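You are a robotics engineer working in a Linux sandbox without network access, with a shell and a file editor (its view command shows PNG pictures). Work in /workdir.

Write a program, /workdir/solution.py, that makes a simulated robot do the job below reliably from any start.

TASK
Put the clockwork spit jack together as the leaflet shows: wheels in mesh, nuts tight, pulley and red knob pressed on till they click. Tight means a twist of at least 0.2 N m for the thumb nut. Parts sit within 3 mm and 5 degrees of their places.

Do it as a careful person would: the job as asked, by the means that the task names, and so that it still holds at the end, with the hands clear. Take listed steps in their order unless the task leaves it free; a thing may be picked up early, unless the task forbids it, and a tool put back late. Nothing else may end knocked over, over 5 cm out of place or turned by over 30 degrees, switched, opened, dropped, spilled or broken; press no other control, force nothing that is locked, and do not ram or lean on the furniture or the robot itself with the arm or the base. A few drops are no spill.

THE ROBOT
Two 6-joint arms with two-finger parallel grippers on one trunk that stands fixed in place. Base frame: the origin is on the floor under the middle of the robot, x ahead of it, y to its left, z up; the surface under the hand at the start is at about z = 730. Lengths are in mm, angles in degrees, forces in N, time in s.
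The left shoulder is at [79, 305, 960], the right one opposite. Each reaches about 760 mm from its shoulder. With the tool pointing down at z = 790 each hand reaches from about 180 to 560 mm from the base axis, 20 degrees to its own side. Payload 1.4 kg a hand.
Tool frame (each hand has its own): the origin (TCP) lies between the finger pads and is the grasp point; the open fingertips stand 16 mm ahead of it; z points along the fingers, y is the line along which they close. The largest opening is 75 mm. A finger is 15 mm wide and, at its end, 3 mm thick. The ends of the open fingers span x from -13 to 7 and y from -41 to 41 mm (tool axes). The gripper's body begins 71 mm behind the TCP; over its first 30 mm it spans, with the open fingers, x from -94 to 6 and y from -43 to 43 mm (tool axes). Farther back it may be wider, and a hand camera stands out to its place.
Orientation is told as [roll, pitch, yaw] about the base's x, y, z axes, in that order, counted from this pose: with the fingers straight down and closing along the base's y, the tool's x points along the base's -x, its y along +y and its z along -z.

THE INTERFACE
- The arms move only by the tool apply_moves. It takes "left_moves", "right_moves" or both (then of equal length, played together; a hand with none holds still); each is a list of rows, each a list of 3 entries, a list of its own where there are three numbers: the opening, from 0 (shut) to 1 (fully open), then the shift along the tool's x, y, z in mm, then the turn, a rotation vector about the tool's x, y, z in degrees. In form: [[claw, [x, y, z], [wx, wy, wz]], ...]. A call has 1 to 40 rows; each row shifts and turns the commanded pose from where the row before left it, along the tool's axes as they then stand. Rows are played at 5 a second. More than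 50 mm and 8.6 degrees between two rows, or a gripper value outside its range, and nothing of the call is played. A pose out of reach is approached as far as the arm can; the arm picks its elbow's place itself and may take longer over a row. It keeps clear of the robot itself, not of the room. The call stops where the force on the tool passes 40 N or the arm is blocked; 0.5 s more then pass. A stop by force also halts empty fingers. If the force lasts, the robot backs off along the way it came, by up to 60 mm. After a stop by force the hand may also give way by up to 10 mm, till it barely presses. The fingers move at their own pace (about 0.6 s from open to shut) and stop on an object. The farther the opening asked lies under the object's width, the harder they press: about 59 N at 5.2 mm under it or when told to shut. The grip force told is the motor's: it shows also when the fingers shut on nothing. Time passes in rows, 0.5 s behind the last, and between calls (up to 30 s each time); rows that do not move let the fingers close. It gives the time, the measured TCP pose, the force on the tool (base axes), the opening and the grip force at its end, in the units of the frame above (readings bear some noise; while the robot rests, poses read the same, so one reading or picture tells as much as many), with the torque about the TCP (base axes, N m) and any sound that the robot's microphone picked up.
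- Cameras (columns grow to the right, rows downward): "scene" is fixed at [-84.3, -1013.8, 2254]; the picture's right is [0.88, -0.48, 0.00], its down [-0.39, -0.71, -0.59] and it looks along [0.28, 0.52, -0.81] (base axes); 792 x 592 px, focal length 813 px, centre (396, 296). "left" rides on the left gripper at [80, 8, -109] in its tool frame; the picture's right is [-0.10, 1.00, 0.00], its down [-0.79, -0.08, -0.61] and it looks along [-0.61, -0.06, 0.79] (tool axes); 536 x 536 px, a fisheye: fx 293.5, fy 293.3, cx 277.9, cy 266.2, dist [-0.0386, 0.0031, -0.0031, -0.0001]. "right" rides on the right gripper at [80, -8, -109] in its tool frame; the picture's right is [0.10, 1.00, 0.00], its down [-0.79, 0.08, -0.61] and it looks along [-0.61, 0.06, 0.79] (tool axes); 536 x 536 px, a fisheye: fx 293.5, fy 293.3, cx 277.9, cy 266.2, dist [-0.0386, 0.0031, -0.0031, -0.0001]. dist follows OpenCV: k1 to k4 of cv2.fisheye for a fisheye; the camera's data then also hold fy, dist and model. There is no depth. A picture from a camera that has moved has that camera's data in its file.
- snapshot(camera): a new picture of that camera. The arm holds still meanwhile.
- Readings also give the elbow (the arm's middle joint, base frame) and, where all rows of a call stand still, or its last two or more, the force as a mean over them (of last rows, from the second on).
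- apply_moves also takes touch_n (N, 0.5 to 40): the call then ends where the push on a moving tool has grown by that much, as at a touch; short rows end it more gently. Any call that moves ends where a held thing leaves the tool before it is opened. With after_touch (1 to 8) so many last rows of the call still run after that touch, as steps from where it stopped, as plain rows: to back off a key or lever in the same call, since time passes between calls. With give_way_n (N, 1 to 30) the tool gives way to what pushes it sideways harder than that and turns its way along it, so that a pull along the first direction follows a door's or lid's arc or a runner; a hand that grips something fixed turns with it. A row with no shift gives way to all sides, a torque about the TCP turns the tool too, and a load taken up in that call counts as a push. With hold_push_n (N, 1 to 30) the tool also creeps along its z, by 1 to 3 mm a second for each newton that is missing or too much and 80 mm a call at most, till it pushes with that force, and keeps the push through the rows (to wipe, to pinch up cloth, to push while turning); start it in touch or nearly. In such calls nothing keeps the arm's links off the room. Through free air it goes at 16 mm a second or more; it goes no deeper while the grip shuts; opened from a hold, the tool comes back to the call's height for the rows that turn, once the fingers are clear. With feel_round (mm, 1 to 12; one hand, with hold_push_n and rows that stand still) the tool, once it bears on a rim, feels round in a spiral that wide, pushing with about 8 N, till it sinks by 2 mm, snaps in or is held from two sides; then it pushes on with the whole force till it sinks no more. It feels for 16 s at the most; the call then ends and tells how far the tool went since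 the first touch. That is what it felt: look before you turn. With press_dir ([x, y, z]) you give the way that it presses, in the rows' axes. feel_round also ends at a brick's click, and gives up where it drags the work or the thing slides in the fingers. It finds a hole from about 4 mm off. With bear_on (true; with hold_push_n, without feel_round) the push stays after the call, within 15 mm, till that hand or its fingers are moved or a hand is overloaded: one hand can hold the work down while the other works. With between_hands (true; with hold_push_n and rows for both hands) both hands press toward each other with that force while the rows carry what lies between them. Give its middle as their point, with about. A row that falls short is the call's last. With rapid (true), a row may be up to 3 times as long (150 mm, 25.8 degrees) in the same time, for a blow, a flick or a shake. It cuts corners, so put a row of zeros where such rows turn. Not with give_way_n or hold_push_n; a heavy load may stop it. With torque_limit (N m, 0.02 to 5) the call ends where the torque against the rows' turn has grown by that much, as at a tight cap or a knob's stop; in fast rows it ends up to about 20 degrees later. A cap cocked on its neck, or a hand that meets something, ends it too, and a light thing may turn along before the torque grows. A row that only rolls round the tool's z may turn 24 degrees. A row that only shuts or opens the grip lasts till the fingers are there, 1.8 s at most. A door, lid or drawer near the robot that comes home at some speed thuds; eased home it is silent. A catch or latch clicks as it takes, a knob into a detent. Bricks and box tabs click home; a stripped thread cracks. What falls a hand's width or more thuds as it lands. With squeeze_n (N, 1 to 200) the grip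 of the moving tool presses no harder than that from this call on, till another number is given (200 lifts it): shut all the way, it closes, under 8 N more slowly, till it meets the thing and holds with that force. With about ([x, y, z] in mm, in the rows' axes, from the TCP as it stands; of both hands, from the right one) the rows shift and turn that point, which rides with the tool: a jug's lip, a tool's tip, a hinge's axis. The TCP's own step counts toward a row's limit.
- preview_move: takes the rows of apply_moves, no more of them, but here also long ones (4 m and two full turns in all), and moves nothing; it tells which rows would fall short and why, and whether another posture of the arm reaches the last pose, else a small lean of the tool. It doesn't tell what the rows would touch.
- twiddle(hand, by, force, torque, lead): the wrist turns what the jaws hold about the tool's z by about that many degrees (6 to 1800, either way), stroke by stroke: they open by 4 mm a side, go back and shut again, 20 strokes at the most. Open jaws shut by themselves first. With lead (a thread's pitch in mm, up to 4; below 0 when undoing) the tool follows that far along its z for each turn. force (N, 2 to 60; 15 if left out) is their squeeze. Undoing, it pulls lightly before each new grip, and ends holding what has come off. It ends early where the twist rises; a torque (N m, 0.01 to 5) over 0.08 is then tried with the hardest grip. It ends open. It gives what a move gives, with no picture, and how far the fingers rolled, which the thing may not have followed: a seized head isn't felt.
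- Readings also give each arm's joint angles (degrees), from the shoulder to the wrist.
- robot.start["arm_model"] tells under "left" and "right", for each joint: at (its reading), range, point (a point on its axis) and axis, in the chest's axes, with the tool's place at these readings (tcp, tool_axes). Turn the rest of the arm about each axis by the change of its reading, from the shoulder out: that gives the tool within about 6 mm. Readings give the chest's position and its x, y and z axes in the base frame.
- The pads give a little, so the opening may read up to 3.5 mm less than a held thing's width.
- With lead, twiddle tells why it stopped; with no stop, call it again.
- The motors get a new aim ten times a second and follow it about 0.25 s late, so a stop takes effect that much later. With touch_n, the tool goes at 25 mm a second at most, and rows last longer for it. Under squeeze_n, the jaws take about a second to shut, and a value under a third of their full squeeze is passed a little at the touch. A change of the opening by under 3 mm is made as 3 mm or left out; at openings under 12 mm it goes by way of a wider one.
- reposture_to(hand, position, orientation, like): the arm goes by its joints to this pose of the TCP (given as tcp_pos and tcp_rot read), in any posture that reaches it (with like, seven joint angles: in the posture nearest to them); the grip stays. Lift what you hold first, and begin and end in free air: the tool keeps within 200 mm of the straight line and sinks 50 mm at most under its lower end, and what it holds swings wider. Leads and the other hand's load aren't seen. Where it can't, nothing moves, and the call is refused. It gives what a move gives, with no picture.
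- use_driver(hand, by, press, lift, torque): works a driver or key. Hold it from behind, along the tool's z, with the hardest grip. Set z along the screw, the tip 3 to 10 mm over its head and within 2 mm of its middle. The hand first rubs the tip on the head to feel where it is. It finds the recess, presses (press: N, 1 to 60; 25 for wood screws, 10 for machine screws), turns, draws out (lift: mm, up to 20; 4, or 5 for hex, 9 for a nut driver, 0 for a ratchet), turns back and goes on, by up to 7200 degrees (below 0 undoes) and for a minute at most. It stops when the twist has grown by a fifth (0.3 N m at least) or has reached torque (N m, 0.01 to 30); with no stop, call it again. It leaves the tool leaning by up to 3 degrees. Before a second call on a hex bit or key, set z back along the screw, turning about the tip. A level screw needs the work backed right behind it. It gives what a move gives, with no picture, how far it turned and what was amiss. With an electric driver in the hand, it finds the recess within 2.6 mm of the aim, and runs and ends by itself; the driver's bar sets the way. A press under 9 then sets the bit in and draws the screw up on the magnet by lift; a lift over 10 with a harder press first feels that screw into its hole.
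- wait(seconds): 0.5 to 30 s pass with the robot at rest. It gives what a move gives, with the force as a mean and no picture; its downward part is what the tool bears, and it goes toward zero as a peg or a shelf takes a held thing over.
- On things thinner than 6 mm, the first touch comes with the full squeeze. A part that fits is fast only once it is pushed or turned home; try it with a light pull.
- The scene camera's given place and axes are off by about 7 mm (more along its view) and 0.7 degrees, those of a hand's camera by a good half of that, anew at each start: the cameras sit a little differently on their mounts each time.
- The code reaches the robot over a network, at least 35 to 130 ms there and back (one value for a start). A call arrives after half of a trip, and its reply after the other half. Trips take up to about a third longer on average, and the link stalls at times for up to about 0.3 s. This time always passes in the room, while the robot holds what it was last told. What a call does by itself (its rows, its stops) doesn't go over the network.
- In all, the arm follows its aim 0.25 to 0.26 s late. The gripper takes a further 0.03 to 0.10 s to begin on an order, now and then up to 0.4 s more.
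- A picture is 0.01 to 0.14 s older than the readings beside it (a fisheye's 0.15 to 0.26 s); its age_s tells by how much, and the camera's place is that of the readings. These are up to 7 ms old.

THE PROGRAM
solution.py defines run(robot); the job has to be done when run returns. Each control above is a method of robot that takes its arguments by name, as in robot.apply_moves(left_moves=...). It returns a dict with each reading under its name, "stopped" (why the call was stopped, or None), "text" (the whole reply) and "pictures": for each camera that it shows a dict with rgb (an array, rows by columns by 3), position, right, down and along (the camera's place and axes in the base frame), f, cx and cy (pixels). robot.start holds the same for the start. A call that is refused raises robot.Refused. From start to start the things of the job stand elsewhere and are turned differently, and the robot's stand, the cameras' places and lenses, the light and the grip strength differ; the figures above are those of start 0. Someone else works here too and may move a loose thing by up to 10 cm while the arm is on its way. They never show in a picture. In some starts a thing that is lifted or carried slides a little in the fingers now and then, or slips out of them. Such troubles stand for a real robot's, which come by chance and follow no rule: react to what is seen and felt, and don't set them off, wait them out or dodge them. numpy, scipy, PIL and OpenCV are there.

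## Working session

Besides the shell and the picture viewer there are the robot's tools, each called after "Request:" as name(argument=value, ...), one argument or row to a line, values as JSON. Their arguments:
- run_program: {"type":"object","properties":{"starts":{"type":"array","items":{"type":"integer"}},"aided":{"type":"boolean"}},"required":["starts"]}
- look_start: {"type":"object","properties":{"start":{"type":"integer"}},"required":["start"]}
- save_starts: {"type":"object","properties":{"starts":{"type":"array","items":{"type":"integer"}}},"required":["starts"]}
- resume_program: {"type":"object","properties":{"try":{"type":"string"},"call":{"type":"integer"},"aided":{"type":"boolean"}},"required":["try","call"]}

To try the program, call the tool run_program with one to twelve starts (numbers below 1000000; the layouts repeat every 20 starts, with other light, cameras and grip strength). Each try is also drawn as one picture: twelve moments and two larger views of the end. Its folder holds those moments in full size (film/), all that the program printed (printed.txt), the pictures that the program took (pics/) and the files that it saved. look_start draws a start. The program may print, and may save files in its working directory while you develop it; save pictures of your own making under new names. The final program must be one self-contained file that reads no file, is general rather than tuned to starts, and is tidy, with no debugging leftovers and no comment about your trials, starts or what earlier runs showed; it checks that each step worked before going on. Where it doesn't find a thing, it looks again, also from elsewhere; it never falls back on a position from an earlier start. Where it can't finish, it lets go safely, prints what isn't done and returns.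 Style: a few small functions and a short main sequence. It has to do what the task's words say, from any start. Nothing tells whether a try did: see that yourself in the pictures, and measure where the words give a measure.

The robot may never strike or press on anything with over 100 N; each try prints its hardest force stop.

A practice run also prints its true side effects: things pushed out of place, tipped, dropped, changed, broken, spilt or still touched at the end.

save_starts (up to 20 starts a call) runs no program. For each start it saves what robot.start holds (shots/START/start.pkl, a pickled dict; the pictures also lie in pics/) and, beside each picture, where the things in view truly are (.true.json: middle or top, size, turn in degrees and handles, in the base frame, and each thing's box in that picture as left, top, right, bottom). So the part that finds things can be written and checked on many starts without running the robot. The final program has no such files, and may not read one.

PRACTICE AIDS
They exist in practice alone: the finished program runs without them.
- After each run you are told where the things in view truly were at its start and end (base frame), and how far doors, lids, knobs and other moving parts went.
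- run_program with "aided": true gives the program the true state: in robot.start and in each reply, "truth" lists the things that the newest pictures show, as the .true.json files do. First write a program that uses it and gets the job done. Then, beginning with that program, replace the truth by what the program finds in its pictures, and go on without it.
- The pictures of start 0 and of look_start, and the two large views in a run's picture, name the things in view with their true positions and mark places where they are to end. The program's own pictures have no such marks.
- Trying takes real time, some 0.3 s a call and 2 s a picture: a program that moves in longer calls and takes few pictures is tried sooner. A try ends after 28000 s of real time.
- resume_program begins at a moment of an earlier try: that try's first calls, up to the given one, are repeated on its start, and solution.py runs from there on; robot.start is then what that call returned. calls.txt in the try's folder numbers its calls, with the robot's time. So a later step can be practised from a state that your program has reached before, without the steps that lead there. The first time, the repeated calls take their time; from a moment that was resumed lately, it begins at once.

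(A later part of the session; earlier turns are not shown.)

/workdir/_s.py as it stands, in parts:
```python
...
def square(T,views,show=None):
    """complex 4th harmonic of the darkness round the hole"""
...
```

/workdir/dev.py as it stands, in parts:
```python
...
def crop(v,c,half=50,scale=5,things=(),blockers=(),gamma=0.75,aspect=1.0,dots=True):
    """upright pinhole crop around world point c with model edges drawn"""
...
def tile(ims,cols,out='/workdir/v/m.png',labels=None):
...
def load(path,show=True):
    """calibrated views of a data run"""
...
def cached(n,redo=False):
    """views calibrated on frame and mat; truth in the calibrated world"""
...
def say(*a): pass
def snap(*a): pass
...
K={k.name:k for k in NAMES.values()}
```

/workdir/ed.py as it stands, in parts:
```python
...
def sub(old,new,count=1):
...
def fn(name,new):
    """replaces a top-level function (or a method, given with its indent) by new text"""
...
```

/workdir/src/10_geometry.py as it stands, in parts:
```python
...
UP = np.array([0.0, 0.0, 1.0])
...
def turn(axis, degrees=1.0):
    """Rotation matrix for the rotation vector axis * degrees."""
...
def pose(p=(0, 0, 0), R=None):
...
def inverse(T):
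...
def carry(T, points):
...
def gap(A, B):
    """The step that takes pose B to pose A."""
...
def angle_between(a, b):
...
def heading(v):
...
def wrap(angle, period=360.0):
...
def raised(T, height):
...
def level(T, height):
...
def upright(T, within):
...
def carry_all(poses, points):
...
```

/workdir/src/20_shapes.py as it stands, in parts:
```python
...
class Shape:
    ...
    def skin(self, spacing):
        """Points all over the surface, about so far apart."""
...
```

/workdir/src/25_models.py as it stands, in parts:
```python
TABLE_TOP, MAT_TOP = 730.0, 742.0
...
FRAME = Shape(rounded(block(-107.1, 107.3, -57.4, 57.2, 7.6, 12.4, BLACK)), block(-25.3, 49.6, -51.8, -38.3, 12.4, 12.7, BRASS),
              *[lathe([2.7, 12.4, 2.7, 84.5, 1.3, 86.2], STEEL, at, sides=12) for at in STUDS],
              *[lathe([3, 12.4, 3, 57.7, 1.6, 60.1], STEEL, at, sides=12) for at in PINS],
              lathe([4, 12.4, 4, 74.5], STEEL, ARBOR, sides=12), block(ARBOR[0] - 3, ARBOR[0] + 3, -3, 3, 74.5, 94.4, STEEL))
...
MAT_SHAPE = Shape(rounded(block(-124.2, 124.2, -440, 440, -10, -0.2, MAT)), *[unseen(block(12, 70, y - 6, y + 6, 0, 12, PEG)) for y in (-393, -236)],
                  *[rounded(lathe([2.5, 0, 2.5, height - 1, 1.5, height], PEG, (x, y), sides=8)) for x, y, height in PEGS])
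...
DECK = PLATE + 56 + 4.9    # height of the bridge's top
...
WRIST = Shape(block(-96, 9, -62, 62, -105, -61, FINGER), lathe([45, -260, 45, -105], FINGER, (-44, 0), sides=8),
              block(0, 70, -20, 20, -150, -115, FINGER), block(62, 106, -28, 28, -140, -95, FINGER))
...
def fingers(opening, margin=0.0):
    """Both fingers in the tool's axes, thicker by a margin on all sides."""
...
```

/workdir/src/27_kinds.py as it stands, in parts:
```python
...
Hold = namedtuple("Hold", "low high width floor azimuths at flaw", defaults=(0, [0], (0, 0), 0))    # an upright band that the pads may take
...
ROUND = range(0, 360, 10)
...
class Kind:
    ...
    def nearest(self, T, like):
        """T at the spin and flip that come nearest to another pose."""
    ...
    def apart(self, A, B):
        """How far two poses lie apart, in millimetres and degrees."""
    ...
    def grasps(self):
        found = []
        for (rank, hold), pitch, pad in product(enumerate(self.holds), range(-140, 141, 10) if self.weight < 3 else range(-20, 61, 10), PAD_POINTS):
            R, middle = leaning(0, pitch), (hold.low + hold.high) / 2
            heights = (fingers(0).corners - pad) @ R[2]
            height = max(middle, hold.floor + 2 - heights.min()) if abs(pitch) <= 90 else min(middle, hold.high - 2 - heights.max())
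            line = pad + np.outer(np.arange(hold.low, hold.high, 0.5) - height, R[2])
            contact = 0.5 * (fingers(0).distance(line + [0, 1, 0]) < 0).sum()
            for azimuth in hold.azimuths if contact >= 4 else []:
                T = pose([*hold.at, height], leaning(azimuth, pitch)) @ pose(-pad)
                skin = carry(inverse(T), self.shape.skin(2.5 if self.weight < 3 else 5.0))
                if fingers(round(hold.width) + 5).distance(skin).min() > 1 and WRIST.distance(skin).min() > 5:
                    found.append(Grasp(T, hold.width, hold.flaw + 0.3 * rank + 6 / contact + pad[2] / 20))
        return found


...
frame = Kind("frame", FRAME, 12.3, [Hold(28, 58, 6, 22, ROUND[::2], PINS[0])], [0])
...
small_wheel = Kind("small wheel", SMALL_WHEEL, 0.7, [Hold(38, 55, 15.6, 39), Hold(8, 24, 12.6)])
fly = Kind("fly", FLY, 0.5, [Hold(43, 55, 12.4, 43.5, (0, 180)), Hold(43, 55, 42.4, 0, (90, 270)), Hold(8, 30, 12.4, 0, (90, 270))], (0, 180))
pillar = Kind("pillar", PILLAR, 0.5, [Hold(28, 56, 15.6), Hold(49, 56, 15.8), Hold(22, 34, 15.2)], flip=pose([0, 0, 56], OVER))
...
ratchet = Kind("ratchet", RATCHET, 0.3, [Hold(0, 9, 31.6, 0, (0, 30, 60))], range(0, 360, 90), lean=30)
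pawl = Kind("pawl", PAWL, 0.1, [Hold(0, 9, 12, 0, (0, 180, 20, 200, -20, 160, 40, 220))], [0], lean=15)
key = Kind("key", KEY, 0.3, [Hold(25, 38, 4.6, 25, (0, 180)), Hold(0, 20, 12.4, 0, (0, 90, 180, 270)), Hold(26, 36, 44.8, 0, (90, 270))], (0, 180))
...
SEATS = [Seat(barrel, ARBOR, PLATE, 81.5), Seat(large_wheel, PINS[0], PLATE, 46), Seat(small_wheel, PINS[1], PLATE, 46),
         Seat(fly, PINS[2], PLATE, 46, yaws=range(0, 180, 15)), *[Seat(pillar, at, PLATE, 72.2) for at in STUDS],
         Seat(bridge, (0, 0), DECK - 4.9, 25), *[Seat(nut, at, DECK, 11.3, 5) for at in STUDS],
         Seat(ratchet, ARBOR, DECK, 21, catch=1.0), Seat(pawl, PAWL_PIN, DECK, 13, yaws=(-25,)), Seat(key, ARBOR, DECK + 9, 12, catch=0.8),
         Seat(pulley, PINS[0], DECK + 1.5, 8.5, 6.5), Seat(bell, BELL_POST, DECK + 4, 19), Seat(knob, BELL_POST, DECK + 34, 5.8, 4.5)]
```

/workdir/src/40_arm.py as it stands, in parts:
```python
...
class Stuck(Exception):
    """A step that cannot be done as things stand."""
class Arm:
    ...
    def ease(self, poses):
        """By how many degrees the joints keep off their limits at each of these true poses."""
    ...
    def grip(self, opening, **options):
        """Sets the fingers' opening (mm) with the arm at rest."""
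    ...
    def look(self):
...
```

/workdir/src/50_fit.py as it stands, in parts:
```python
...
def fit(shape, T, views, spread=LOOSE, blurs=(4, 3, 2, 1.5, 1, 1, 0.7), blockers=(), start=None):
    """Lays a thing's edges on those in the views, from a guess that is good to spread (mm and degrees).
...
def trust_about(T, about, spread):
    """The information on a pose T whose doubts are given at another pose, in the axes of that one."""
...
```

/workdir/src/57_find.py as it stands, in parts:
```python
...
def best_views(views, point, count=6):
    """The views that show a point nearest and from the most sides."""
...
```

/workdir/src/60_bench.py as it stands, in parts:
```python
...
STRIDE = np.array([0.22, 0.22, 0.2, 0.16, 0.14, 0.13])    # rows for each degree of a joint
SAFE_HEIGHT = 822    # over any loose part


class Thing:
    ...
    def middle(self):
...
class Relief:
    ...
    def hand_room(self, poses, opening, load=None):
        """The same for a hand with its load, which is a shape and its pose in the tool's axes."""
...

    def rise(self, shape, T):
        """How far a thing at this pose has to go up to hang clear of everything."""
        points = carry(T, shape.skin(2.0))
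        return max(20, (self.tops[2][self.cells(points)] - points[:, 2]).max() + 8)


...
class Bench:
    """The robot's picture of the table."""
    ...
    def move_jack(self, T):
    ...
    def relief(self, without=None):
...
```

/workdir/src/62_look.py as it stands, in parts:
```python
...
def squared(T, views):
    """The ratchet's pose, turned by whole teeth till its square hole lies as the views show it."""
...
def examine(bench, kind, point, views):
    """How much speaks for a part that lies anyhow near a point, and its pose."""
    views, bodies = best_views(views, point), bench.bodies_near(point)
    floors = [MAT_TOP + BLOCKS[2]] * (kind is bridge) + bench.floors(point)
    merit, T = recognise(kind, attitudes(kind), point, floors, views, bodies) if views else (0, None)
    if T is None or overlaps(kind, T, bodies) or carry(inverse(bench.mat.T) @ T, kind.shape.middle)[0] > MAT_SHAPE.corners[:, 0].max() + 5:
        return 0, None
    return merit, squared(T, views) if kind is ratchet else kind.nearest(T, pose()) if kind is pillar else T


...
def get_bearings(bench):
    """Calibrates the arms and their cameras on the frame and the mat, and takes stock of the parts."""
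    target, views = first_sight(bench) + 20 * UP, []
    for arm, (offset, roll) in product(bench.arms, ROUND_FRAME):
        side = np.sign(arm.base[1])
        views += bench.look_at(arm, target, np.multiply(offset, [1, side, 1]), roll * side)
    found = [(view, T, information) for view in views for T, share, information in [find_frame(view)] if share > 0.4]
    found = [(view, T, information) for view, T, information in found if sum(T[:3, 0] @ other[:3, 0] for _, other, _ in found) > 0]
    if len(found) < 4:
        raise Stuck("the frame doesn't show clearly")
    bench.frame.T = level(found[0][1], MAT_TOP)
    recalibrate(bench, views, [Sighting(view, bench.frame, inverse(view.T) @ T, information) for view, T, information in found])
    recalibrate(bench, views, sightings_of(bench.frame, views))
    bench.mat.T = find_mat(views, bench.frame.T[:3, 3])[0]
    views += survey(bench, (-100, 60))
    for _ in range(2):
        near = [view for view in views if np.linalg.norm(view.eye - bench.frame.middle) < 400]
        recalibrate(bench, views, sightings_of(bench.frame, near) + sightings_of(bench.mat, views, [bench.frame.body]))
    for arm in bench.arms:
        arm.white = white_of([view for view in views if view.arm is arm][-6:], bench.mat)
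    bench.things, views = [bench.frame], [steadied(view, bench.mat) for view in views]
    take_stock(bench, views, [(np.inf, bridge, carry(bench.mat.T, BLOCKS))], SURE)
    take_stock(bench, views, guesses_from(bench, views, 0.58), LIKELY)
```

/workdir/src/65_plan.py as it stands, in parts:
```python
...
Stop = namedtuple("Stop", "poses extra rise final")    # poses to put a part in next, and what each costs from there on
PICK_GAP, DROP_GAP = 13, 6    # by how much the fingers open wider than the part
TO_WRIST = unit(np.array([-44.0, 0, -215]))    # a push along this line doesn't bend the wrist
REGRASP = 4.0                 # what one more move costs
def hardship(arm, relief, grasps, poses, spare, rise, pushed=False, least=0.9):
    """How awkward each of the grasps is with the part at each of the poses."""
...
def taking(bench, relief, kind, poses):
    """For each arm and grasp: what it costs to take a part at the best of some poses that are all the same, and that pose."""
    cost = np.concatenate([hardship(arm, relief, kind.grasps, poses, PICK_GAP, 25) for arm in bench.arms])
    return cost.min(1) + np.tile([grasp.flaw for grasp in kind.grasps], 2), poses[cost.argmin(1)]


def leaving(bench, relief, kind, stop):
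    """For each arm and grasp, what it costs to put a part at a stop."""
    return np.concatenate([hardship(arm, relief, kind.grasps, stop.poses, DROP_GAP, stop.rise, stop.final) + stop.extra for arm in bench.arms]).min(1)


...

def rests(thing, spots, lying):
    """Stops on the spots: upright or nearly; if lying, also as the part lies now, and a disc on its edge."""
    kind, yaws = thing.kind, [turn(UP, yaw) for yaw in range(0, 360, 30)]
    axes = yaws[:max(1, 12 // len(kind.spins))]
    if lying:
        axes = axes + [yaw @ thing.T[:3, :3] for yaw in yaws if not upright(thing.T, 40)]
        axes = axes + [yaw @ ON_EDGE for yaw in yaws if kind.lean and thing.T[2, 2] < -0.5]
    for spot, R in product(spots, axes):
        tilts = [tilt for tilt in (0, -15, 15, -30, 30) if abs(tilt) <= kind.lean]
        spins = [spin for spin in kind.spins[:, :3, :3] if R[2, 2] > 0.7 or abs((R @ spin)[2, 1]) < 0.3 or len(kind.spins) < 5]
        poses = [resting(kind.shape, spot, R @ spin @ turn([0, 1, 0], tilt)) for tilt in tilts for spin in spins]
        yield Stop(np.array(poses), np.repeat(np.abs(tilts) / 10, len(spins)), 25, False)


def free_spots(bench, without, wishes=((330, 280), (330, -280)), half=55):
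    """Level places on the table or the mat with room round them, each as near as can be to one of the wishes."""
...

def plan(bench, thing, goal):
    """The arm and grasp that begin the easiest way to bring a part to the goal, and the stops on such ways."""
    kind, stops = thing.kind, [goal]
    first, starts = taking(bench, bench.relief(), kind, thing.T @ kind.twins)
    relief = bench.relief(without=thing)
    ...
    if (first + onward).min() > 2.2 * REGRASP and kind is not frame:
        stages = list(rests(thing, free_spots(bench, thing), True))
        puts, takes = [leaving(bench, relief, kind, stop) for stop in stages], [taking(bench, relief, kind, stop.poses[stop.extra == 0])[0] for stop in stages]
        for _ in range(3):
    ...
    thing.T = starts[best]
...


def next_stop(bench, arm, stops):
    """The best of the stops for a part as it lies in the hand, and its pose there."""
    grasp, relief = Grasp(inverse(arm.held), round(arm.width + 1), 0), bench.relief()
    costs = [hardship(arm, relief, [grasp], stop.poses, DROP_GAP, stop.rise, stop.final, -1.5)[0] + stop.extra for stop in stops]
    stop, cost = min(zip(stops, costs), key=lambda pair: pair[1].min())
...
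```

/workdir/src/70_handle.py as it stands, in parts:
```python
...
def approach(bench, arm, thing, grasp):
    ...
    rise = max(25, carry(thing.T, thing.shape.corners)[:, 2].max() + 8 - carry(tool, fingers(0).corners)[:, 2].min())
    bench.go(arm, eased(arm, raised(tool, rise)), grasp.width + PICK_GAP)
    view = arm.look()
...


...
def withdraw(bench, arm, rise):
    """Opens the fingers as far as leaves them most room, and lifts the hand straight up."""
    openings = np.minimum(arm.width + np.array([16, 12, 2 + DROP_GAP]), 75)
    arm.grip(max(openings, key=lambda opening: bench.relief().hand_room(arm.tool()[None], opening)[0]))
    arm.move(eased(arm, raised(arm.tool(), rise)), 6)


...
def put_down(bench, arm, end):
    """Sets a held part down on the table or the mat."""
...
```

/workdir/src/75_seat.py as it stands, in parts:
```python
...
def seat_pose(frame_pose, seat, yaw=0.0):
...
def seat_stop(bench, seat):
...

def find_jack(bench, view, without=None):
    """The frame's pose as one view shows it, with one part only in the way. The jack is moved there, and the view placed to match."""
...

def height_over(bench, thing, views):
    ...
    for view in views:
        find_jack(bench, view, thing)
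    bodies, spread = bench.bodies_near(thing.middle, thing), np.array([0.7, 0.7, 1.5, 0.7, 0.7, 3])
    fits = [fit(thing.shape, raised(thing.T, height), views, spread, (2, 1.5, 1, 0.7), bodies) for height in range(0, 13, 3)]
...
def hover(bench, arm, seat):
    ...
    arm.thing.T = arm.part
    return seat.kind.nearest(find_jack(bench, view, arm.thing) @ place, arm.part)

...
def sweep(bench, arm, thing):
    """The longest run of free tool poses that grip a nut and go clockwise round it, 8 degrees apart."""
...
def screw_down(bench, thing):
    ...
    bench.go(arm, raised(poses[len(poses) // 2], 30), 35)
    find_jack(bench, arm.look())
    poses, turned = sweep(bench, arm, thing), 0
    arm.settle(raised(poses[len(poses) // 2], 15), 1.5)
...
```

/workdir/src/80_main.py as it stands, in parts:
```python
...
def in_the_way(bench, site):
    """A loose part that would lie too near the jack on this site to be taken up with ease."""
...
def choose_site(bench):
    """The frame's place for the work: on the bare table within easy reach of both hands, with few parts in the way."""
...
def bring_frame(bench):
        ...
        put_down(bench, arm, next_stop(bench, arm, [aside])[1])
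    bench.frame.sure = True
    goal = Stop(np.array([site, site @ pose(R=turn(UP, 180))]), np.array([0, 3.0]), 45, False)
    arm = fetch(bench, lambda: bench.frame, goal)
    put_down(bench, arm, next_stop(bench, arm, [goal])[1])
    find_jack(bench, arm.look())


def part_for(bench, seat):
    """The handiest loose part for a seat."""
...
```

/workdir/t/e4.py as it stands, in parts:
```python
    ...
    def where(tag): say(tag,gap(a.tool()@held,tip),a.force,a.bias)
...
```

```bash
cd /workdir; cat > _e.py <<'E'
from ed import *
fn('find_jack','''
def jack_in(bench, view, without=None):
    """The frame's pose as one view shows it; a part to do without counts only as being in the way."""
    jack, blockers = bench.jack(without), [without.body] if without else []
    trust = trust_about(bench.frame.T, view.T, [1.5, 1.5, 1.5, 0.3, 0.3, 0.3])
    spread = np.linalg.inv(trust) + np.diag(np.square([5, 5, 0, 0, 0, 3]))
    T, share, _ = fit(jack, bench.frame.T, [view], np.linalg.inv(spread), (6, 4, 3, 2, 1.5, 1, 1, 0.7, 0.7), blockers)
    say('jack', round(share, 2), gap(T, bench.frame.T))
    snap(view, bench.frame.middle, 130, [(jack, T), *blockers], f'jack {share:.2f}')
    if share < 0.28:
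        bench.frame.sure = False
        raise Stuck("the frame isn't where it was")
    return T
''')
sub('''        find_jack(bench, view, thing)
''','''        view.T = bench.frame.T @ inverse(jack_in(bench, view, thing)) @ view.T
''')
sub('''    return seat.kind.nearest(find_jack(bench, view, arm.thing) @ place, arm.part)''','''    bench.move_jack(seen := jack_in(bench, view, arm.thing))
    return seat.kind.nearest(seen @ place, arm.part)''')
sub("find_jack(bench, arm.look())\n    poses","bench.move_jack(jack_in(bench, arm.look()))\n    poses")
sub("    find_jack(bench, arm.look())","    bench.move_jack(jack_in(bench, arm.look()))")
E
python3 _e.py; export OMP_NUM_THREADS=1 OPENBLAS_NUM_THREADS=1; cat > dry.py <<'E'
"""planner dry run on stored stock"""
from dev import *
import dev,time,sys
def dry(n):
    A,V,F,M,th=cached(n); B=Bench.__new__(Bench); B.arms=list(A.values()); B.mat=Thing(MAT_SHAPE,M); B.frame=Thing(FRAME,F,frame); B.known=(None,None); B.lost={}
    B.things=[B.frame]+[Thing(K[k].shape,T,K[k]) for k,T in pickle.load(open(f'v/S{n}.pkl','rb')) if k!='frame']
    out=[]; t0=time.time()
    def fetch(choose,goal):
        txt=''
        for it in range(5):
            thing=choose(); tilt=round(angle_between(thing.T[:3,2],UP))
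            arm,grasp,stops=plan(B,thing,goal)
            c=hardship(arm,B.relief(),[grasp],thing.T[None],PICK_GAP,25)[0,0]
            B.things.remove(thing); arm.thing,arm.held,arm.width=thing,inverse(grasp.T),grasp.width-1
            stop,end=next_stop(B,arm,stops); c2=hardship(arm,B.relief(),[grasp],end[None],DROP_GAP,stop.rise,stop.final)[0,0]
            txt+=f"T{tilt}{arm.side[0]}:{c:.0f}/{c2:.0f} "
            arm.thing=None; thing.T=end if stop.final or not upright(end,thing.kind.lean+1) else level(end,carry(end,thing.shape.corners)[:,2].min()); B.things.append(thing)
            if stop is goal:
                if it or c+c2>5: out.append(thing.kind.name+' '+txt)
                return thing
        raise Stuck('no end '+txt)
    site=choose_site(B); out.append(f'site {site[:2,3]}')
    try:
        while thing:=in_the_way(B,site):
            stops=list(rests(thing,free_spots(B,thing),False))
            aside=Stop(np.concatenate([s.poses for s in stops]),np.concatenate([s.extra for s in stops]),25,False)
            out.append('aside '+thing.kind.name); fetch(lambda:thing,aside)
        fetch(lambda:B.frame,Stop(np.array([site,site@pose(R=turn(UP,180))]),np.array([0,3.0]),45,False)); out.append(f'yaw {heading(B.frame.T[:3,0]):.0f}')
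    except Stuck as e: out.append('STUCK '+str(e)); B.frame.T=site
    for seat in SEATS:
        try:
            thing=fetch(lambda:part_for(B,seat),seat_stop(B,seat)); thing.seat=seat
            if seat.kind is nut:
                L=max(len(sweep(B,a,thing)) for a in B.arms)
                if L<20: out.append(f'sweep {L}')
        except Stuck as e:
            out.append('STUCK '+str(e))
            for a in B.arms: a.thing=None
    print(n,f'{time.time()-t0:.0f}s',' | '.join(out),flush=True)
for n in map(int,sys.argv[1:]): dry(n)
E
python3 dry.py 0 1 2 3 4 5 6 7 8 9 > v/d0.txt 2>&1 & python3 dry.py 10 11 12 13 14 15 16 17 18 19 > v/d1.txt 2>&1; wait; cat v/d0.txt v/d1.txt
```

```text
0 13s site [280.   0.] | aside ratchet | yaw -90 | pillar T88l:1/1 T88r:1/1 T0l:0/1 
1 10s site [300.   0.] | yaw -88 | pillar T88l:1/1 T88l:1/1 T0r:0/1 
2 11s site [285.   0.] | aside pawl | yaw -90 | spring barrel T0l:1/1 T0r:0/1  | pillar T89l:2/1 T0l:0/1  | thumb nut T25l:1/1 T0l:1/1 
3 10s site [280.   0.] | yaw -89 | pillar T89l:1/1 T89l:2/1 T0l:1/1  | STUCK no grasp brings the thumb nut to its place
4 13s site [310.   0.] | yaw -90 | spring barrel T0l:1/inf  | STUCK no grasp brings the fly to its place | pillar T88l:1/1 T88l:1/1 T0l:0/1  | pillar T90l:2/1 T0l:0/1  | bridge T0r:2/4  | pawl T0l:1/1 T0l:1/1 
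5 11s site [285.   0.] | aside thumb nut | yaw -92 | large wheel T59l:1/0 T59l:2/0  | ratchet T35l:2/5  | pawl T0l:2/4  | pulley T91r:3/1 T0r:1/1 
6 7s site [285.   0.] | yaw -90 | thumb nut T32l:1/1 T0l:1/1 
7 8s site [310.   0.] | STUCK no grasp brings the frame to its place | spring barrel T0l:1/0 T0l:0/1  | thumb nut T87r:1/1 T0r:1/1 
8 7s site [310.   0.] | yaw -91 | spring barrel T0l:1/5  | pawl T0r:4/4  | STUCK no grasp brings the red knob to its place
9 10s site [280.   0.] | yaw -90 | pillar T89l:1/1 T89l:1/1 T0l:0/1  | sweep 19
10 11s site [305.   0.] | aside ratchet | yaw -92 | pawl T45r:1/0 T45r:2/2  | STUCK no grasp brings the red knob to its place
11 9s site [310.   0.] | yaw -91 | spring barrel T0l:1/inf  | small wheel T0l:1/0 T0l:1/1  | STUCK no grasp brings the pawl to its place | STUCK no grasp brings the key to its place
12 11s site [280.   0.] | aside thumb nut | yaw -91 | pillar T90l:2/1 T0l:0/1  | sweep 19
13 6s site [280.  60.] | yaw -88
14 8s site [310.   0.] | yaw -92 | STUCK no grasp brings the key to its place
15 6s site [305.   0.] | STUCK no grasp brings the frame to its place | thumb nut T29r:1/1 T0r:1/1 
16 8s site [310.   0.] | yaw -88 | thumb nut T91r:1/1 T0r:1/1  | thumb nut T92r:1/0 T92r:1/1 T0l:1/1 
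17 8s site [295.   0.] | yaw -89 | thumb nut T50l:1/0 T50l:1/1 
18 7s site [310.   0.] | yaw -88 | STUCK no grasp brings the key to its place
19 7s site [290.   0.] | yaw -91 | thumb nut T47l:1/0 T47l:1/1 
```

```bash
cd /workdir; export OMP_NUM_THREADS=1 OPENBLAS_NUM_THREADS=1; cat > _s.py <<'E'
from dev import *
def bench(n):
    A,V,F,M,th=cached(n); B=Bench.__new__(Bench); B.arms=list(A.values()); B.mat=Thing(MAT_SHAPE,M); B.frame=Thing(FRAME,F,frame); B.known=(None,None); B.lost={}
    B.things=[B.frame]+[Thing(K[k].shape,T,K[k]) for k,T in pickle.load(open(f'v/S{n}.pkl','rb')) if k!='frame']; return B,V,th
ims=[]
for n,kind in [(3,nut),(4,fly),(7,frame),(15,frame),(8,knob),(10,knob),(11,pawl),(11,key),(14,key),(18,key),(4,barrel),(8,pawl)]:
    B,V,th=bench(n); t=max([t for t in B.things if t.kind is kind],key=lambda t:angle_between(t.T[:3,2],UP))
    print(n,kind.name,t.middle.round(),'tilt',round(angle_between(t.T[:3,2],UP)),'axis',round(heading(t.T[:3,2])),'x',t.T[:3,0].round(1),'low',carry(t.T,t.shape.corners)[:,2].min().round(),'mat',carry(inverse(B.mat.T),t.middle).round())
    R=B.relief(); poses=t.T@kind.twins
    for a in B.arms:
        tools=(poses[None]@np.array([g.T for g in kind.grasps])[:,None]); W=np.repeat([g.width for g in kind.grasps],len(poses)); tools=tools.reshape(-1,4,4)
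        ok=(tools[:,2,2]<-.3)&(abs(tools[:,2,1])<.55); e=np.minimum(a.ease(tools),a.ease(pose([0,0,25])@tools)+2); s=f'  {a.side} dist {np.linalg.norm((t.middle-a.base)[:2]):.0f} oriented {ok.sum()} best ease {e[ok].max() if ok.any() else 0:.0f}'
        for w in set(W):
            m=ok&(e>4)&(W==w)
            if m.any(): s+=f' | w{w}: n {m.sum()} room {R.hand_room(tools[m],w+PICK_GAP).max():.1f}/{R.hand_room(tools[m],w+7).max():.1f}'
        print(s)
    v=best_views(V,t.middle)[0]; ims.append(crop(v,t.middle,60 if kind is not frame else 150,150/(60 if kind is not frame else 150),[t.body]))
tile(ims,4)
E
python3 _s.py
```

```text
3 thumb nut [ 455. -494.  737.] tilt 175 axis -49 x [ 0.3 -1.   0.1] low 728.0 mat [ -40. -476.   -5.]
  left dist 887 oriented 612 best ease -4
  right dist 439 oriented 612 best ease 56 | w25.2: n 240 room 0.8/0.9
4 fly [470. 408. 741.] tilt 81 axis 92 x [-0.9  0.  -0.5] low 730.0 mat [-121.  480.   -1.]
  left dist 424 oriented 172 best ease 63 | w42.4: n 90 room -4.8/-6.9 | w12.4: n 44 room -1.6/-9.0
  right dist 818 oriented 172 best ease -4
7 frame [634. -82. 793.] tilt 0 axis 0 x [0.1 1.  0. ] low 750.0 mat [54.  9. 51.]
  left dist 689 oriented 304 best ease 43 | w6: n 12 room 1.2/1.2
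  right dist 613 oriented 304 best ease 65 | w6: n 40 room 5.0/2.0
15 frame [579.  -0. 793.] tilt 0 axis 0 x [0.1 1.  0. ] low 750.0 mat [ 21. -18.  51.]
  left dist 599 oriented 304 best ease 67 | w6: n 54 room 5.0/2.0
  right dist 599 oriented 304 best ease 68 | w6: n 40 room 5.0/2.0
8 red knob [ 416. -614.  738.] tilt 99 axis 86 x [ 1.  -0.1 -0.1] low 731.0 mat [-121. -483.   -4.]
  left dist 981 oriented 351 best ease -4
  right dist 475 oriented 351 best ease 61 | w13.2: n 126 room 2.2/2.0
10 red knob [ 410. -361.  738.] tilt 0 axis -139 x [ 1. -0.  0.] low 730.0 mat [-132. -266.   -4.]
  left dist 748 oriented 1404 best ease -4
  right dist 355 oriented 1404 best ease 63 | w13.2: n 765 room -0.4/0.0
11 pawl [455. 111. 735.] tilt 15 axis 28 x [ 0.2 -1.   0.1] low 728.0 mat [-137.  191.   -7.]
  left dist 438 oriented 179 best ease 58 | w12: n 108 room -6.4/-0.7
  right dist 570 oriented 179 best ease 50 | w12: n 13 room -19.0/-19.0
11 key [ 430. -493.  735.] tilt 101 axis -178 x [-0.  1.  0.] low 729.0 mat [-156. -413.   -7.]
  left dist 875 oriented 148 best ease -4
  right dist 417 oriented 148 best ease 47 | w12.4: n 12 room 1.9/1.9 | w44.8: n 42 room -1.5/-1.5
14 key [ 417. -461.  735.] tilt 100 axis -72 x [ 0.9  0.3 -0. ] low 729.0 mat [-104. -477.   -7.]
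  left dist 840 oriented 148 best ease -4
  right dist 391 oriented 148 best ease 57 | w12.4: n 12 room 0.7/0.7 | w44.8: n 28 room -2.2/-2.2
18 key [ 484. -525.  735.] tilt 101 axis -88 x [1. 0. 0.] low 729.0 mat [ -88. -473.   -7.]
  left dist 927 oriented 148 best ease -5
  right dist 479 oriented 148 best ease 55 | w12.4: n 34 room 1.2/1.2 | w44.8: n 32 room -2.4/-2.3
4 spring barrel [628. 111. 770.] tilt 0 axis 131 x [1. 0. 0.] low 742.0 mat [ 36. 182.  28.]
  left dist 598 oriented 1512 best ease 66 | w16: n 182 room 5.0/2.0
  right dist 700 oriented 1512 best ease 48 | w16: n 42 room 2.8/2.0
8 pawl [ 428. -219.  746.] tilt 0 axis -142 x [ 0.7 -0.7  0. ] low 742.0 mat [-114.  -88.    4.]
  left dist 636 oriented 184 best ease 57 | w12: n 28 room 1.9/1.9
  right dist 377 oriented 184 best ease 59 | w12: n 123 room 1.9/1.9
```

View /workdir/v/m.png

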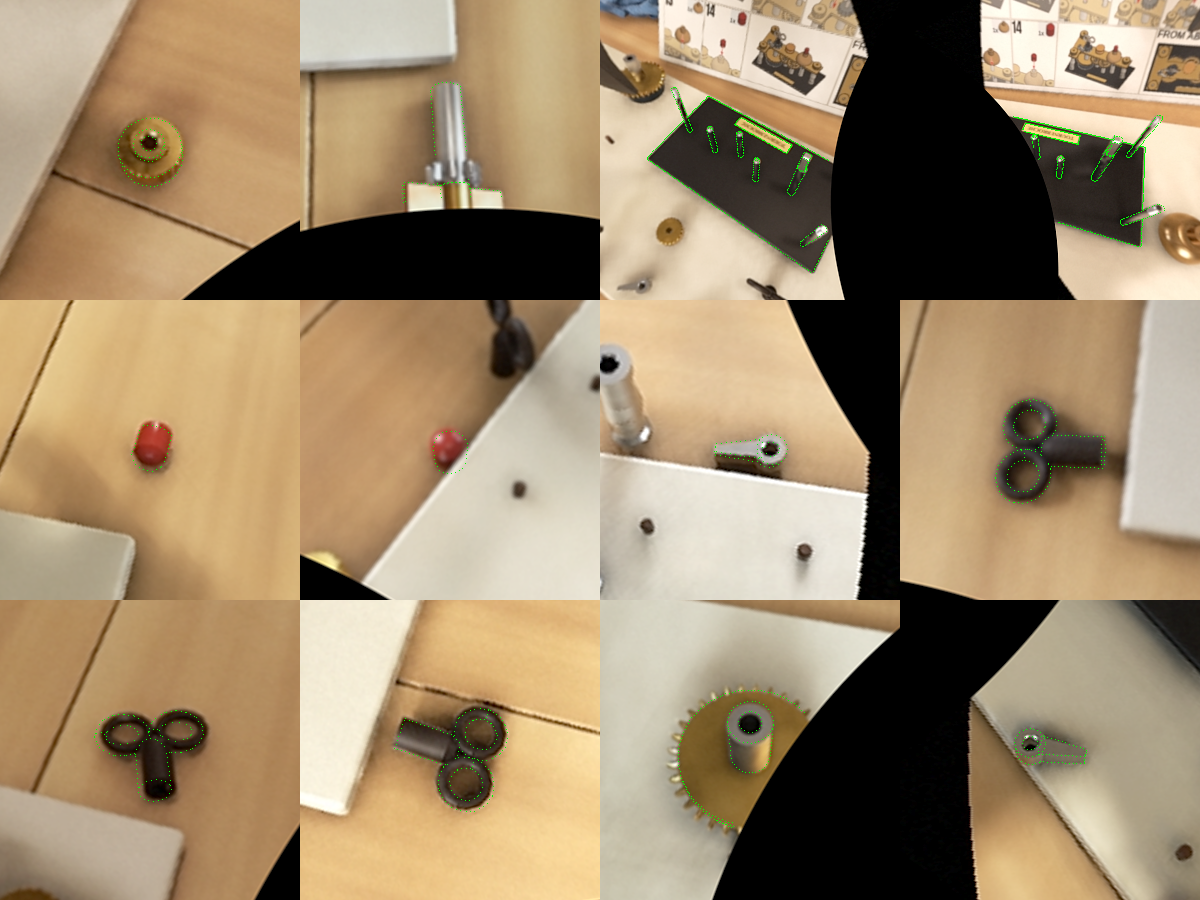

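```bash
cd /workdir; export OMP_NUM_THREADS=1 OPENBLAS_NUM_THREADS=1; cat >> dev.py <<'E'
def stock(n):
    A,V,F,M,th=cached(n); B=Bench.__new__(Bench); B.arms=list(A.values()); B.mat=Thing(MAT_SHAPE,M); B.frame=Thing(FRAME,F,frame); B.known=(None,None); B.lost={}
    B.things=[B.frame]+[Thing(K[k].shape,T,K[k]) for k,T in pickle.load(open(f'/workdir/v/S{n}.pkl','rb')) if k!='frame']; return B,V,th
E
cat > _s.py <<'E'
from dev import *
for n in (7,15):
    B,V,th=stock(n); site=choose_site(B); print(site[:3,3], heading(site[:3,0]))
    first,starts=taking(B,B.relief(),frame,B.frame.T@frame.twins); R=B.relief(without=B.frame)
    for k in np.argsort(first)[:6]:
        a=B.arms[k//len(frame.grasps)]; g=frame.grasps[k%len(frame.grasps)]
        tools=np.array([site,site@pose(R=turn(UP,180))])@g.T
        print(n,a.side,first[k].round(1),(B.frame.T@g.T)[:3,2].round(2),a.ease(tools).round(),R.hand_room(tools,12).round(1),tools[:,:3,2].round(2).tolist())
E
python3 _s.py
```

```text
[310.   0. 730.] -91.33191379243955
7 right 1.3 [ 0.63 -0.15 -0.77] [-18.  51.] [ -24.7 -121.5] [[-0.63, 0.13, -0.77], [0.63, -0.13, -0.77]]
7 right 1.4 [ 0.63 -0.15 -0.77] [-18.  51.] [ -20.2 -117. ] [[-0.63, 0.13, -0.77], [0.63, -0.13, -0.77]]
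7 right 1.4 [ 0.75 -0.18 -0.64] [-26.  41.] [ -49.8 -146.6] [[-0.75, 0.15, -0.64], [0.75, -0.15, -0.64]]
7 right 1.4 [ 0.75 -0.18 -0.64] [-26.  41.] [ -45.9 -142.6] [[-0.75, 0.15, -0.64], [0.75, -0.15, -0.64]]
7 right 1.5 [ 0.63 -0.15 -0.77] [-18.  51.] [ -15.9 -112.6] [[-0.63, 0.13, -0.77], [0.63, -0.13, -0.77]]
7 right 1.6 [ 0.5   0.06 -0.87] [-30.  51.] [  5.1 -91.7] [[-0.49, -0.08, -0.87], [0.49, 0.08, -0.87]]
[305.   0. 730.] -90.99723462306122
15 left 1.3 [ 0.52 -0.38 -0.77] [-51.  40.] [  15. -117.] [[-0.55, 0.33, -0.77], [0.55, -0.33, -0.77]]
15 left 1.3 [ 0.52 -0.38 -0.77] [-51.  41.] [  15.  -121.5] [[-0.55, 0.33, -0.77], [0.55, -0.33, -0.77]]
15 left 1.3 [ 0.62 -0.18 -0.77] [-37.  48.] [  15.  -121.5] [[-0.63, 0.12, -0.77], [0.63, -0.12, -0.77]]
15 left 1.3 [ 0.36 -0.54 -0.77] [-60.  38.] [15. -5.] [[-0.4, 0.5, -0.77], [0.4, -0.5, -0.77]]
15 right 1.3 [ 0.62 -0.18 -0.77] [-19.  51.] [  15.  -121.5] [[-0.63, 0.12, -0.77], [0.63, -0.12, -0.77]]
15 left 1.4 [ 0.62 -0.45 -0.64] [-54.  32.] [   6.6 -146.6] [[-0.66, 0.39, -0.64], [0.66, -0.39, -0.64]]
```

```bash
cd /workdir; export OMP_NUM_THREADS=1 OPENBLAS_NUM_THREADS=1; cat > _e.py <<'E'
from ed import *
sub("heights = (fingers(0).corners - pad) @ R[2]","heights = (fingers(0).corners[fingers(0).corners[:, 2] > 0] - pad) @ R[2]")
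sub("Hold(8, 30, 12.4, 0, (90, 270))]","Hold(8, 30, 12.4, 0, ROUND[::2])]")
sub("(0, 180, 20, 200, -20, 160, 40, 220))], [0], lean=15)","(0, 180, 20, 200, -20, 160, 40, 220)), Hold(0, 9, 28.3, 0, (90, 270), (8.1, 0), 2)], [0], lean=15)")
sub("    return merit, squared(T, views) if","    T = raised(T, max(0, TABLE_TOP - carry(T, kind.shape.corners)[:, 2].min()))\n    return merit, squared(T, views) if")
sub('''    def rise(self, shape, T):''','''    def opening_at(self, tool, width):
        """How wide to open the fingers round a part so as to leave them most room."""
        return max(np.minimum(width + GAPS, 75), key=lambda opening: self.hand_room(tool[None], opening)[0] + opening / 8)

    def rise(self, shape, T):''')
sub("SAFE_HEIGHT = 822    # over any loose part","SAFE_HEIGHT = 822    # over any loose part\nGAPS = np.array([14, 10, 7])    # by how much the fingers may open wider than a part")
sub("PICK_GAP, DROP_GAP = 13, 6    # by how much the fingers open wider than the part\n","")
fn('hardship','''
def hardship(arm, relief, grasps, poses, rise, pushed=False, least=-1.0):
    """How awkward each of the grasps is with the part at each of the poses."""
    tools = poses[None] @ np.array([grasp.T for grasp in grasps])[:, None]
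    cost = np.full(tools.shape[:2], np.inf)
    for width in {grasp.width for grasp in grasps}:
        ok = np.array([grasp.width == width for grasp in grasps])[:, None] & (tools[..., 2, 2] < -0.3) & (np.abs(tools[..., 2, 1]) < 0.55)
        ok[ok] = carry_all(tools[ok], WRIST.corners[::2])[..., 2].min(1) > TABLE_TOP + 6
        ease = np.minimum(arm.ease(tools[ok]), arm.ease(pose([0, 0, rise]) @ tools[ok]) + 2)
        ok[ok] = ease > 4
        ease, tool = ease[ease > 4], tools[ok]
        room = relief.hand_room(tool, width + GAPS[0])
        room[room < 1] = np.maximum(room[room < 1], np.minimum(relief.hand_room(tool[room < 1], width + GAPS[-1]), 2) / 2 - 0.5)
        aslant = (25 if pushed else 1) * (1 - (tool[:, 2, :3] @ TO_WRIST) ** 2)
        cost[ok] = np.where(room >= least, (12 / ease) ** 2 + 2 / np.maximum(room, 1) + 3 * np.maximum(1 - room, 0) + aslant + 8 * tool[:, 2, 1] ** 2, np.inf)
    return cost
''')
sub("kind.grasps, poses, PICK_GAP, 25)","kind.grasps, poses, 25)")
sub("stop.poses, DROP_GAP, stop.rise, stop.final) +","stop.poses, stop.rise, stop.final) +")
sub("stop.poses, DROP_GAP, stop.rise, stop.final, -1.5)","stop.poses, stop.rise, stop.final, -3)")
sub("grasp.width + PICK_GAP)","bench.relief().opening_at(tool, grasp.width))")
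sub('''    openings = np.minimum(arm.width + np.array([16, 12, 2 + DROP_GAP]), 75)
    arm.grip(max(openings, key=lambda opening: bench.relief().hand_room(arm.tool()[None], opening)[0]))
''','''    arm.grip(bench.relief().opening_at(arm.tool(), arm.width + 1.5))
''')
sub('"""Opens the fingers as far as leaves them most room, and lifts the hand straight up."""','"""Opens the fingers and lifts the hand straight up."""')
sub('''def plan(bench, thing, goal):''','''def ledges(bench, thing):
    """Free places on the seated bridge, where a small part can be stood up with the hand far aslant."""
    spots = carry(bench.frame.T, [[15, 0, DECK], [-88, 13, DECK]]) if any(other.kind is bridge for other in bench.seated) else []
    foot = thing.shape.corners[thing.shape.corners[:, 2] < 16] + UP
    return [spot for spot in spots if bench.relief(thing).room(pose(spot)[None], foot)[0] > 0]


def plan(bench, thing, goal):''')
sub('''        stages = list(rests(thing, free_spots(bench, thing), True))
''','''        stages = [*rests(thing, free_spots(bench, thing), True), *rests(thing, ledges(bench, thing), False, REGRASP)]
''')
sub("def rests(thing, spots, lying):","def rests(thing, spots, lying, risk=0.0):")
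sub("np.repeat(np.abs(tilts) / 10, len(spins)), 25, False)","np.repeat(risk + np.abs(tilts) / 10, len(spins)), 25, False)")
sub("stop.poses[stop.extra == 0]","stop.poses[stop.extra == stop.extra.min()]")
sub('''    bench.frame.sure = True
    goal = Stop(np.array([site, site @ pose(R=turn(UP, 180))]), np.array([0, 3.0]), 45, False)
    arm = fetch(bench, lambda: bench.frame, goal)
    put_down(bench, arm, next_stop(bench, arm, [goal])[1])
    bench.move_jack(jack_in(bench, arm.look()))
''','''    yaws = np.arange(0, 360, 15)
    poses = np.array([site @ pose(R=turn(UP, yaw)) for yaw in yaws])
    free = (bench.relief(bench.frame).room(poses, FRAME.skin(6.0)) > 4) | (yaws % 180 == 0)
    goal = Stop(poses[free], np.where(yaws % 180, 3 * REGRASP + np.abs(wrap(yaws, 180)) / 10, yaws / 90)[free], 45, False)
    while min(frame.apart(bench.frame.T, T) @ np.array([1, 4]) for T in poses[::12]) > 40:
        arm = fetch(bench, lambda: bench.frame, goal)
        put_down(bench, arm, next_stop(bench, arm, [goal])[1])
        bench.move_jack(jack_in(bench, arm.look()))
        bench.frame.sure = True
''')
sub("    bench.things, views = [bench.frame], [steadied","    bench.things, bench.frame.sure, views = [bench.frame], True, [steadied")
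E
python3 _e.py; python3 - <<'E'
s=open('/workdir/dry.py').read()
s=s.replace("thing.T[None],PICK_GAP,25)","thing.T[None],25)").replace("end[None],DROP_GAP,stop.rise","end[None],stop.rise")
s=s.replace("    out=[]; t0","    for t in B.things: t.T=raised(t.T,max(0,TABLE_TOP-carry(t.T,t.shape.corners)[:,2].min()))\n    out=[]; t0")
s=s.replace("""        fetch(lambda:B.frame,Stop(np.array([site,site@pose(R=turn(UP,180))]),np.array([0,3.0]),45,False)); out.append(f'yaw {heading(B.frame.T[:3,0]):.0f}')
""","""        yaws = np.arange(0, 360, 15); poses = np.array([site @ pose(R=turn(UP, yaw)) for yaw in yaws])
        free = (B.relief(B.frame).room(poses, FRAME.skin(6.0)) > 4) | (yaws % 180 == 0)
        goal = Stop(poses[free], np.where(yaws % 180, 3 * REGRASP + np.abs(wrap(yaws, 180)) / 10, yaws / 90)[free], 45, False)
        for _ in range(3):
            if min(frame.apart(B.frame.T, T) @ np.array([1, 4]) for T in poses[::12]) > 40: fetch(lambda:B.frame,goal); out.append(f'yaw {heading(B.frame.T[:3,0]):.0f}')
""").replace("{c:.0f}/{c2:.0f} \"","{c:.0f}/{c2:.0f}{'^'*int(not stop.final and end[2,3]>790)} \"")
open('/workdir/dry.py','w').write(s)
E
python3 dry.py 0 1 2 3 4 5 6 7 8 9 > v/d0.txt 2>&1 & python3 dry.py 10 11 12 13 14 15 16 17 18 19 > v/d1.txt 2>&1; wait; cat v/d0.txt v/d1.txt
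```

```text
0 14s site [280.   0.] | aside ratchet | yaw -90 | pillar T88l:1/1 T88r:1/1 T0l:0/0 
1 10s site [300.   0.] | yaw -88 | pillar T88l:2/1 T0l:0/0 
2 10s site [285.   0.] | yaw -90 | pillar T89l:2/1 T0l:0/1  | thumb nut T25l:1/1 T0l:1/0 
3 17s site [280.   0.] | yaw -89 | pillar T89l:1/1 T89l:2/1 T0l:1/0  | thumb nut T175r:1/1 T105r:1/1 T105r:1/2^ T0r:1/1 
4 14s site [310.   0.] | yaw -90 | STUCK no grasp brings the fly to its place | pillar T88l:1/1 T88l:1/1 T0l:0/0  | pillar T90l:2/1 T0l:0/0  | bridge T0r:2/4  | pawl T0l:4/3 
5 11s site [285.   0.] | aside thumb nut | yaw -92 | large wheel T59l:1/0 T59l:2/0  | ratchet T35l:1/4  | pawl T0l:2/5  | pulley T91r:2/1 T0r:1/1 
6 8s site [285.   0.] | yaw -90 | thumb nut T32l:1/1 T0l:1/1 
7 8s site [310.   0.] | yaw -121 | yaw -91 | spring barrel T0l:1/6  | thumb nut T87r:1/1 T0r:1/1 
8 8s site [310.   0.] | yaw -91 | pawl T0r:4/4  | red knob T99r:7/23 
9 9s site [280.   0.] | yaw -90 | pillar T89l:1/1 T89r:1/1 T0r:0/1 
10 12s site [305.   0.] | yaw -92 | ratchet T40l:1/1 T0l:1/1  | pawl T45r:1/1 T0r:1/1  | red knob T0r:6/1 
11 13s site [310.   0.] | yaw -91 | small wheel T0l:1/6  | pawl T15l:2/5  | key T101r:1/1 T101l:3/8^ T0l:1/0 
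12 11s site [280.   0.] | aside thumb nut | yaw -91 | pillar T90l:2/1 T0l:0/1  | sweep 19
13 7s site [280.  60.] | yaw -88
14 12s site [310.   0.] | yaw -92 | key T100r:1/1 T100l:3/8^ T0l:1/0 
15 8s site [305.   0.] | frame T0l:1/5  | yaw 89 | thumb nut T29r:1/1 T0r:1/1  | pawl T0l:1/5 
16 9s site [310.   0.] | yaw -88 | thumb nut T91r:1/1 T0r:1/1  | thumb nut T92r:1/2^ T0r:1/1 
17 8s site [295.   0.] | yaw -89 | thumb nut T50l:1/0 T50l:1/1 
18 9s site [310.   0.] | yaw -88 | key T101r:1/1 T101l:4/9^ T0l:1/0 
19 8s site [290.   0.] | yaw -91 | thumb nut T47r:1/0 T0r:1/1 
```

```bash
cd /workdir; export OMP_NUM_THREADS=1 OPENBLAS_NUM_THREADS=1; cat > _s.py <<'E'
from dev import *
def built(n,upto):
    B,V,th=stock(n); B.frame.T=choose_site(B)
    for t in B.things: t.T=raised(t.T,max(0,TABLE_TOP-carry(t.T,t.shape.corners)[:,2].min()))
    for seat in SEATS[:upto]:
        t=part_for(B,seat); t.T=seat_pose(B.frame.T,seat,seat.yaws[0]); t.seat=seat
    return B
def tell(B,R,a,g,T):
    tool=T@g.T; return f'tilt {angle_between(tool[:3,2],-UP):.0f} cam{"up" if tool[2,0]>0 else "dn"} ease {a.ease(tool[None])[0]:.0f} room {R.hand_room(tool[None],g.width+14)[0]:.1f}/{R.hand_room(tool[None],g.width+7)[0]:.1f}'
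for n,kind,upto in (4,fly,3),(8,knob,16),(14,key,13),(3,nut,8):
    B=built(n,upto); t=max([t for t in B.loose if t.kind is kind],key=lambda t:angle_between(t.T[:3,2],UP)); print(n,kind.name,len(kind.grasps))
    first,starts=taking(B,B.relief(),kind,t.T@kind.twins); N=len(kind.grasps); R=B.relief(t)
    al=np.array([round(angle_between(g.T[:3,2],-UP))*np.sign(g.T[2,0]) for g in kind.grasps]*2); W=np.array([g.width for g in kind.grasps]*2)
    print(' first',{(w,int(a)):first[(al==a)&(W==w)].min().round(1) for w in set(W) for a in sorted(set(al)) if np.isfinite(first[(al==a)&(W==w)]).any()})
    for name,stops in ('table',list(rests(t,free_spots(B,t),False))),('ledge',list(rests(t,ledges(B,t),False))),('seat',[seat_stop(B,SEATS[upto])]):
        if not stops: print(name,'none'); continue
        c=np.min([leaving(B,R,kind,s) for s in stops],0)
        print(' ',name,{(w,int(a)):c[(al==a)&(W==w)].min().round(1) for w in set(W) for a in sorted(set(al)) if abs(a)>25 and np.isfinite(c[(al==a)&(W==w)]).any()})
E
python3 _s.py | sed 's/np.float64//g'
```

```text
4 fly 990
 first {((12.4), -120): (7.0), ((12.4), -110): (2.7), ((12.4), -100): (2.5), ((12.4), 60): (3.5), ((12.4), 70): (2.8), ((12.4), 80): (2.5), ((12.4), 90): (2.5), ((12.4), 100): (2.7), ((12.4), 110): (3.0)}
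  table {((42.4), -60): (0.9), ((42.4), -50): (0.6), ((42.4), -40): (0.5), ((42.4), -30): (0.3), ((42.4), 30): (0.6), ((42.4), 40): (0.8), ((42.4), 50): (1.0), ((12.4), -60): (0.8), ((12.4), -50): (0.6), ((12.4), -40): (0.5), ((12.4), -30): (0.3), ((12.4), 30): (0.6), ((12.4), 40): (0.8), ((12.4), 50): (1.0)}
ledge none
  seat {((42.4), -60): (14.5), ((42.4), -50): (10.2), ((42.4), -40): (6.0), ((42.4), -30): (2.8), ((42.4), 30): (12.1), ((42.4), 40): (16.3), ((42.4), 50): (20.2), ((42.4), 60): (23.3), ((12.4), -60): (19.1), ((12.4), -50): (10.5), ((12.4), -40): (6.0), ((12.4), -30): (2.8), ((12.4), 30): (11.7), ((12.4), 40): (16.7), ((12.4), 50): (23.2), ((12.4), 60): (27.0)}
8 red knob 87
 first {((13.2), 60): (7.8), ((13.2), 70): (7.7), ((13.2), 80): (6.7), ((13.2), 90): (5.1), ((13.2), 100): (2.3), ((13.2), 110): (3.7)}
  table {((13.2), -60): (2.5), ((13.2), -50): (2.4), ((13.2), -40): (1.4), ((13.2), -30): (1.2), ((13.2), 30): (1.5), ((13.2), 40): (2.4), ((13.2), 50): (2.7)}
  ledge {((13.2), -80): (8.8), ((13.2), -70): (7.6), ((13.2), -60): (7.2), ((13.2), -50): (7.0), ((13.2), -40): (6.8), ((13.2), -30): (7.6), ((13.2), 30): (3.2), ((13.2), 40): (8.7), ((13.2), 50): (8.5), ((13.2), 60): (8.0), ((13.2), 70): (9.5), ((13.2), 80): (9.7)}
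  seat {((13.2), -70): (18.7), ((13.2), -60): (14.5), ((13.2), -50): (10.1), ((13.2), -40): (6.1), ((13.2), -30): (2.9), ((13.2), 30): (11.5), ((13.2), 40): (16.0), ((13.2), 50): (20.1), ((13.2), 60): (23.2), ((13.2), 70): (30.7)}
14 key 534
 first {((12.4), -140): (4.1), ((12.4), -130): (3.4), ((12.4), -120): (2.8), ((12.4), -110): (2.3), ((12.4), -100): (2.3), ((44.8), -110): (9.4), ((44.8), -100): (6.8)}
  table {((4.6), -50): (0.6), ((4.6), -40): (0.5), ((4.6), -30): (0.4), ((4.6), 30): (0.6), ((4.6), 40): (0.8), ((12.4), -40): (1.0), ((12.4), -30): (0.8), ((12.4), 30): (1.1), ((44.8), -50): (0.6), ((44.8), -40): (0.5), ((44.8), -30): (0.4), ((44.8), 30): (0.6), ((44.8), 40): (0.8)}
  ledge {((4.6), -70): (1.2), ((4.6), -60): (0.9), ((4.6), -50): (0.6), ((4.6), -40): (0.4), ((4.6), -30): (0.3), ((4.6), 30): (0.7), ((4.6), 40): (0.9), ((4.6), 50): (1.1), ((4.6), 60): (1.4), ((4.6), 70): (2.2), ((12.4), -70): (5.9), ((12.4), -60): (5.7), ((12.4), -50): (1.1), ((12.4), -40): (0.9), ((12.4), -30): (0.8), ((12.4), 30): (1.4), ((12.4), 40): (8.4), ((12.4), 50): (7.1), ((12.4), 60): (7.6), ((44.8), -70): (1.0), ((44.8), -60): (0.8), ((44.8), -50): (0.6), ((44.8), -40): (0.4), ((44.8), -30): (0.3), ((44.8), 30): (0.8), ((44.8), 40): (0.9), ((44.8), 50): (1.1), ((44.8), 60): (1.6), ((44.8), 70): (3.1)}
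  seat {((4.6), -70): (18.5), ((4.6), -60): (14.2), ((4.6), -50): (9.9), ((4.6), -40): (5.8), ((4.6), -30): (2.7), ((12.4), -70): (19.0), ((12.4), -60): (14.7), ((12.4), -50): (10.4), ((12.4), -40): (6.4), ((12.4), -30): (3.1), ((12.4), 30): (19.7), ((44.8), 30): (14.5)}
3 thumb nut 87
 first {((25.2), 140): (2.1)}
  table {((25.2), -60): (2.4), ((25.2), -50): (2.3), ((25.2), -40): (1.0), ((25.2), -30): (0.9), ((25.2), 30): (1.2), ((25.2), 40): (2.3), ((25.2), 50): (2.6)}
  ledge {((25.2), -80): (2.9), ((25.2), -70): (1.6), ((25.2), -60): (1.3), ((25.2), -50): (1.1), ((25.2), -40): (0.9), ((25.2), -30): (0.8), ((25.2), 30): (1.2), ((25.2), 40): (1.6), ((25.2), 50): (2.3), ((25.2), 60): (3.7), ((25.2), 70): (5.4), ((25.2), 80): (7.1)}
  seat {((25.2), -70): (19.1), ((25.2), -60): (14.8), ((25.2), -50): (10.4), ((25.2), -40): (6.4), ((25.2), -30): (3.2), ((25.2), 30): (11.7), ((25.2), 40): (16.1), ((25.2), 50): (20.1), ((25.2), 60): (23.3), ((25.2), 70): (26.2)}
```

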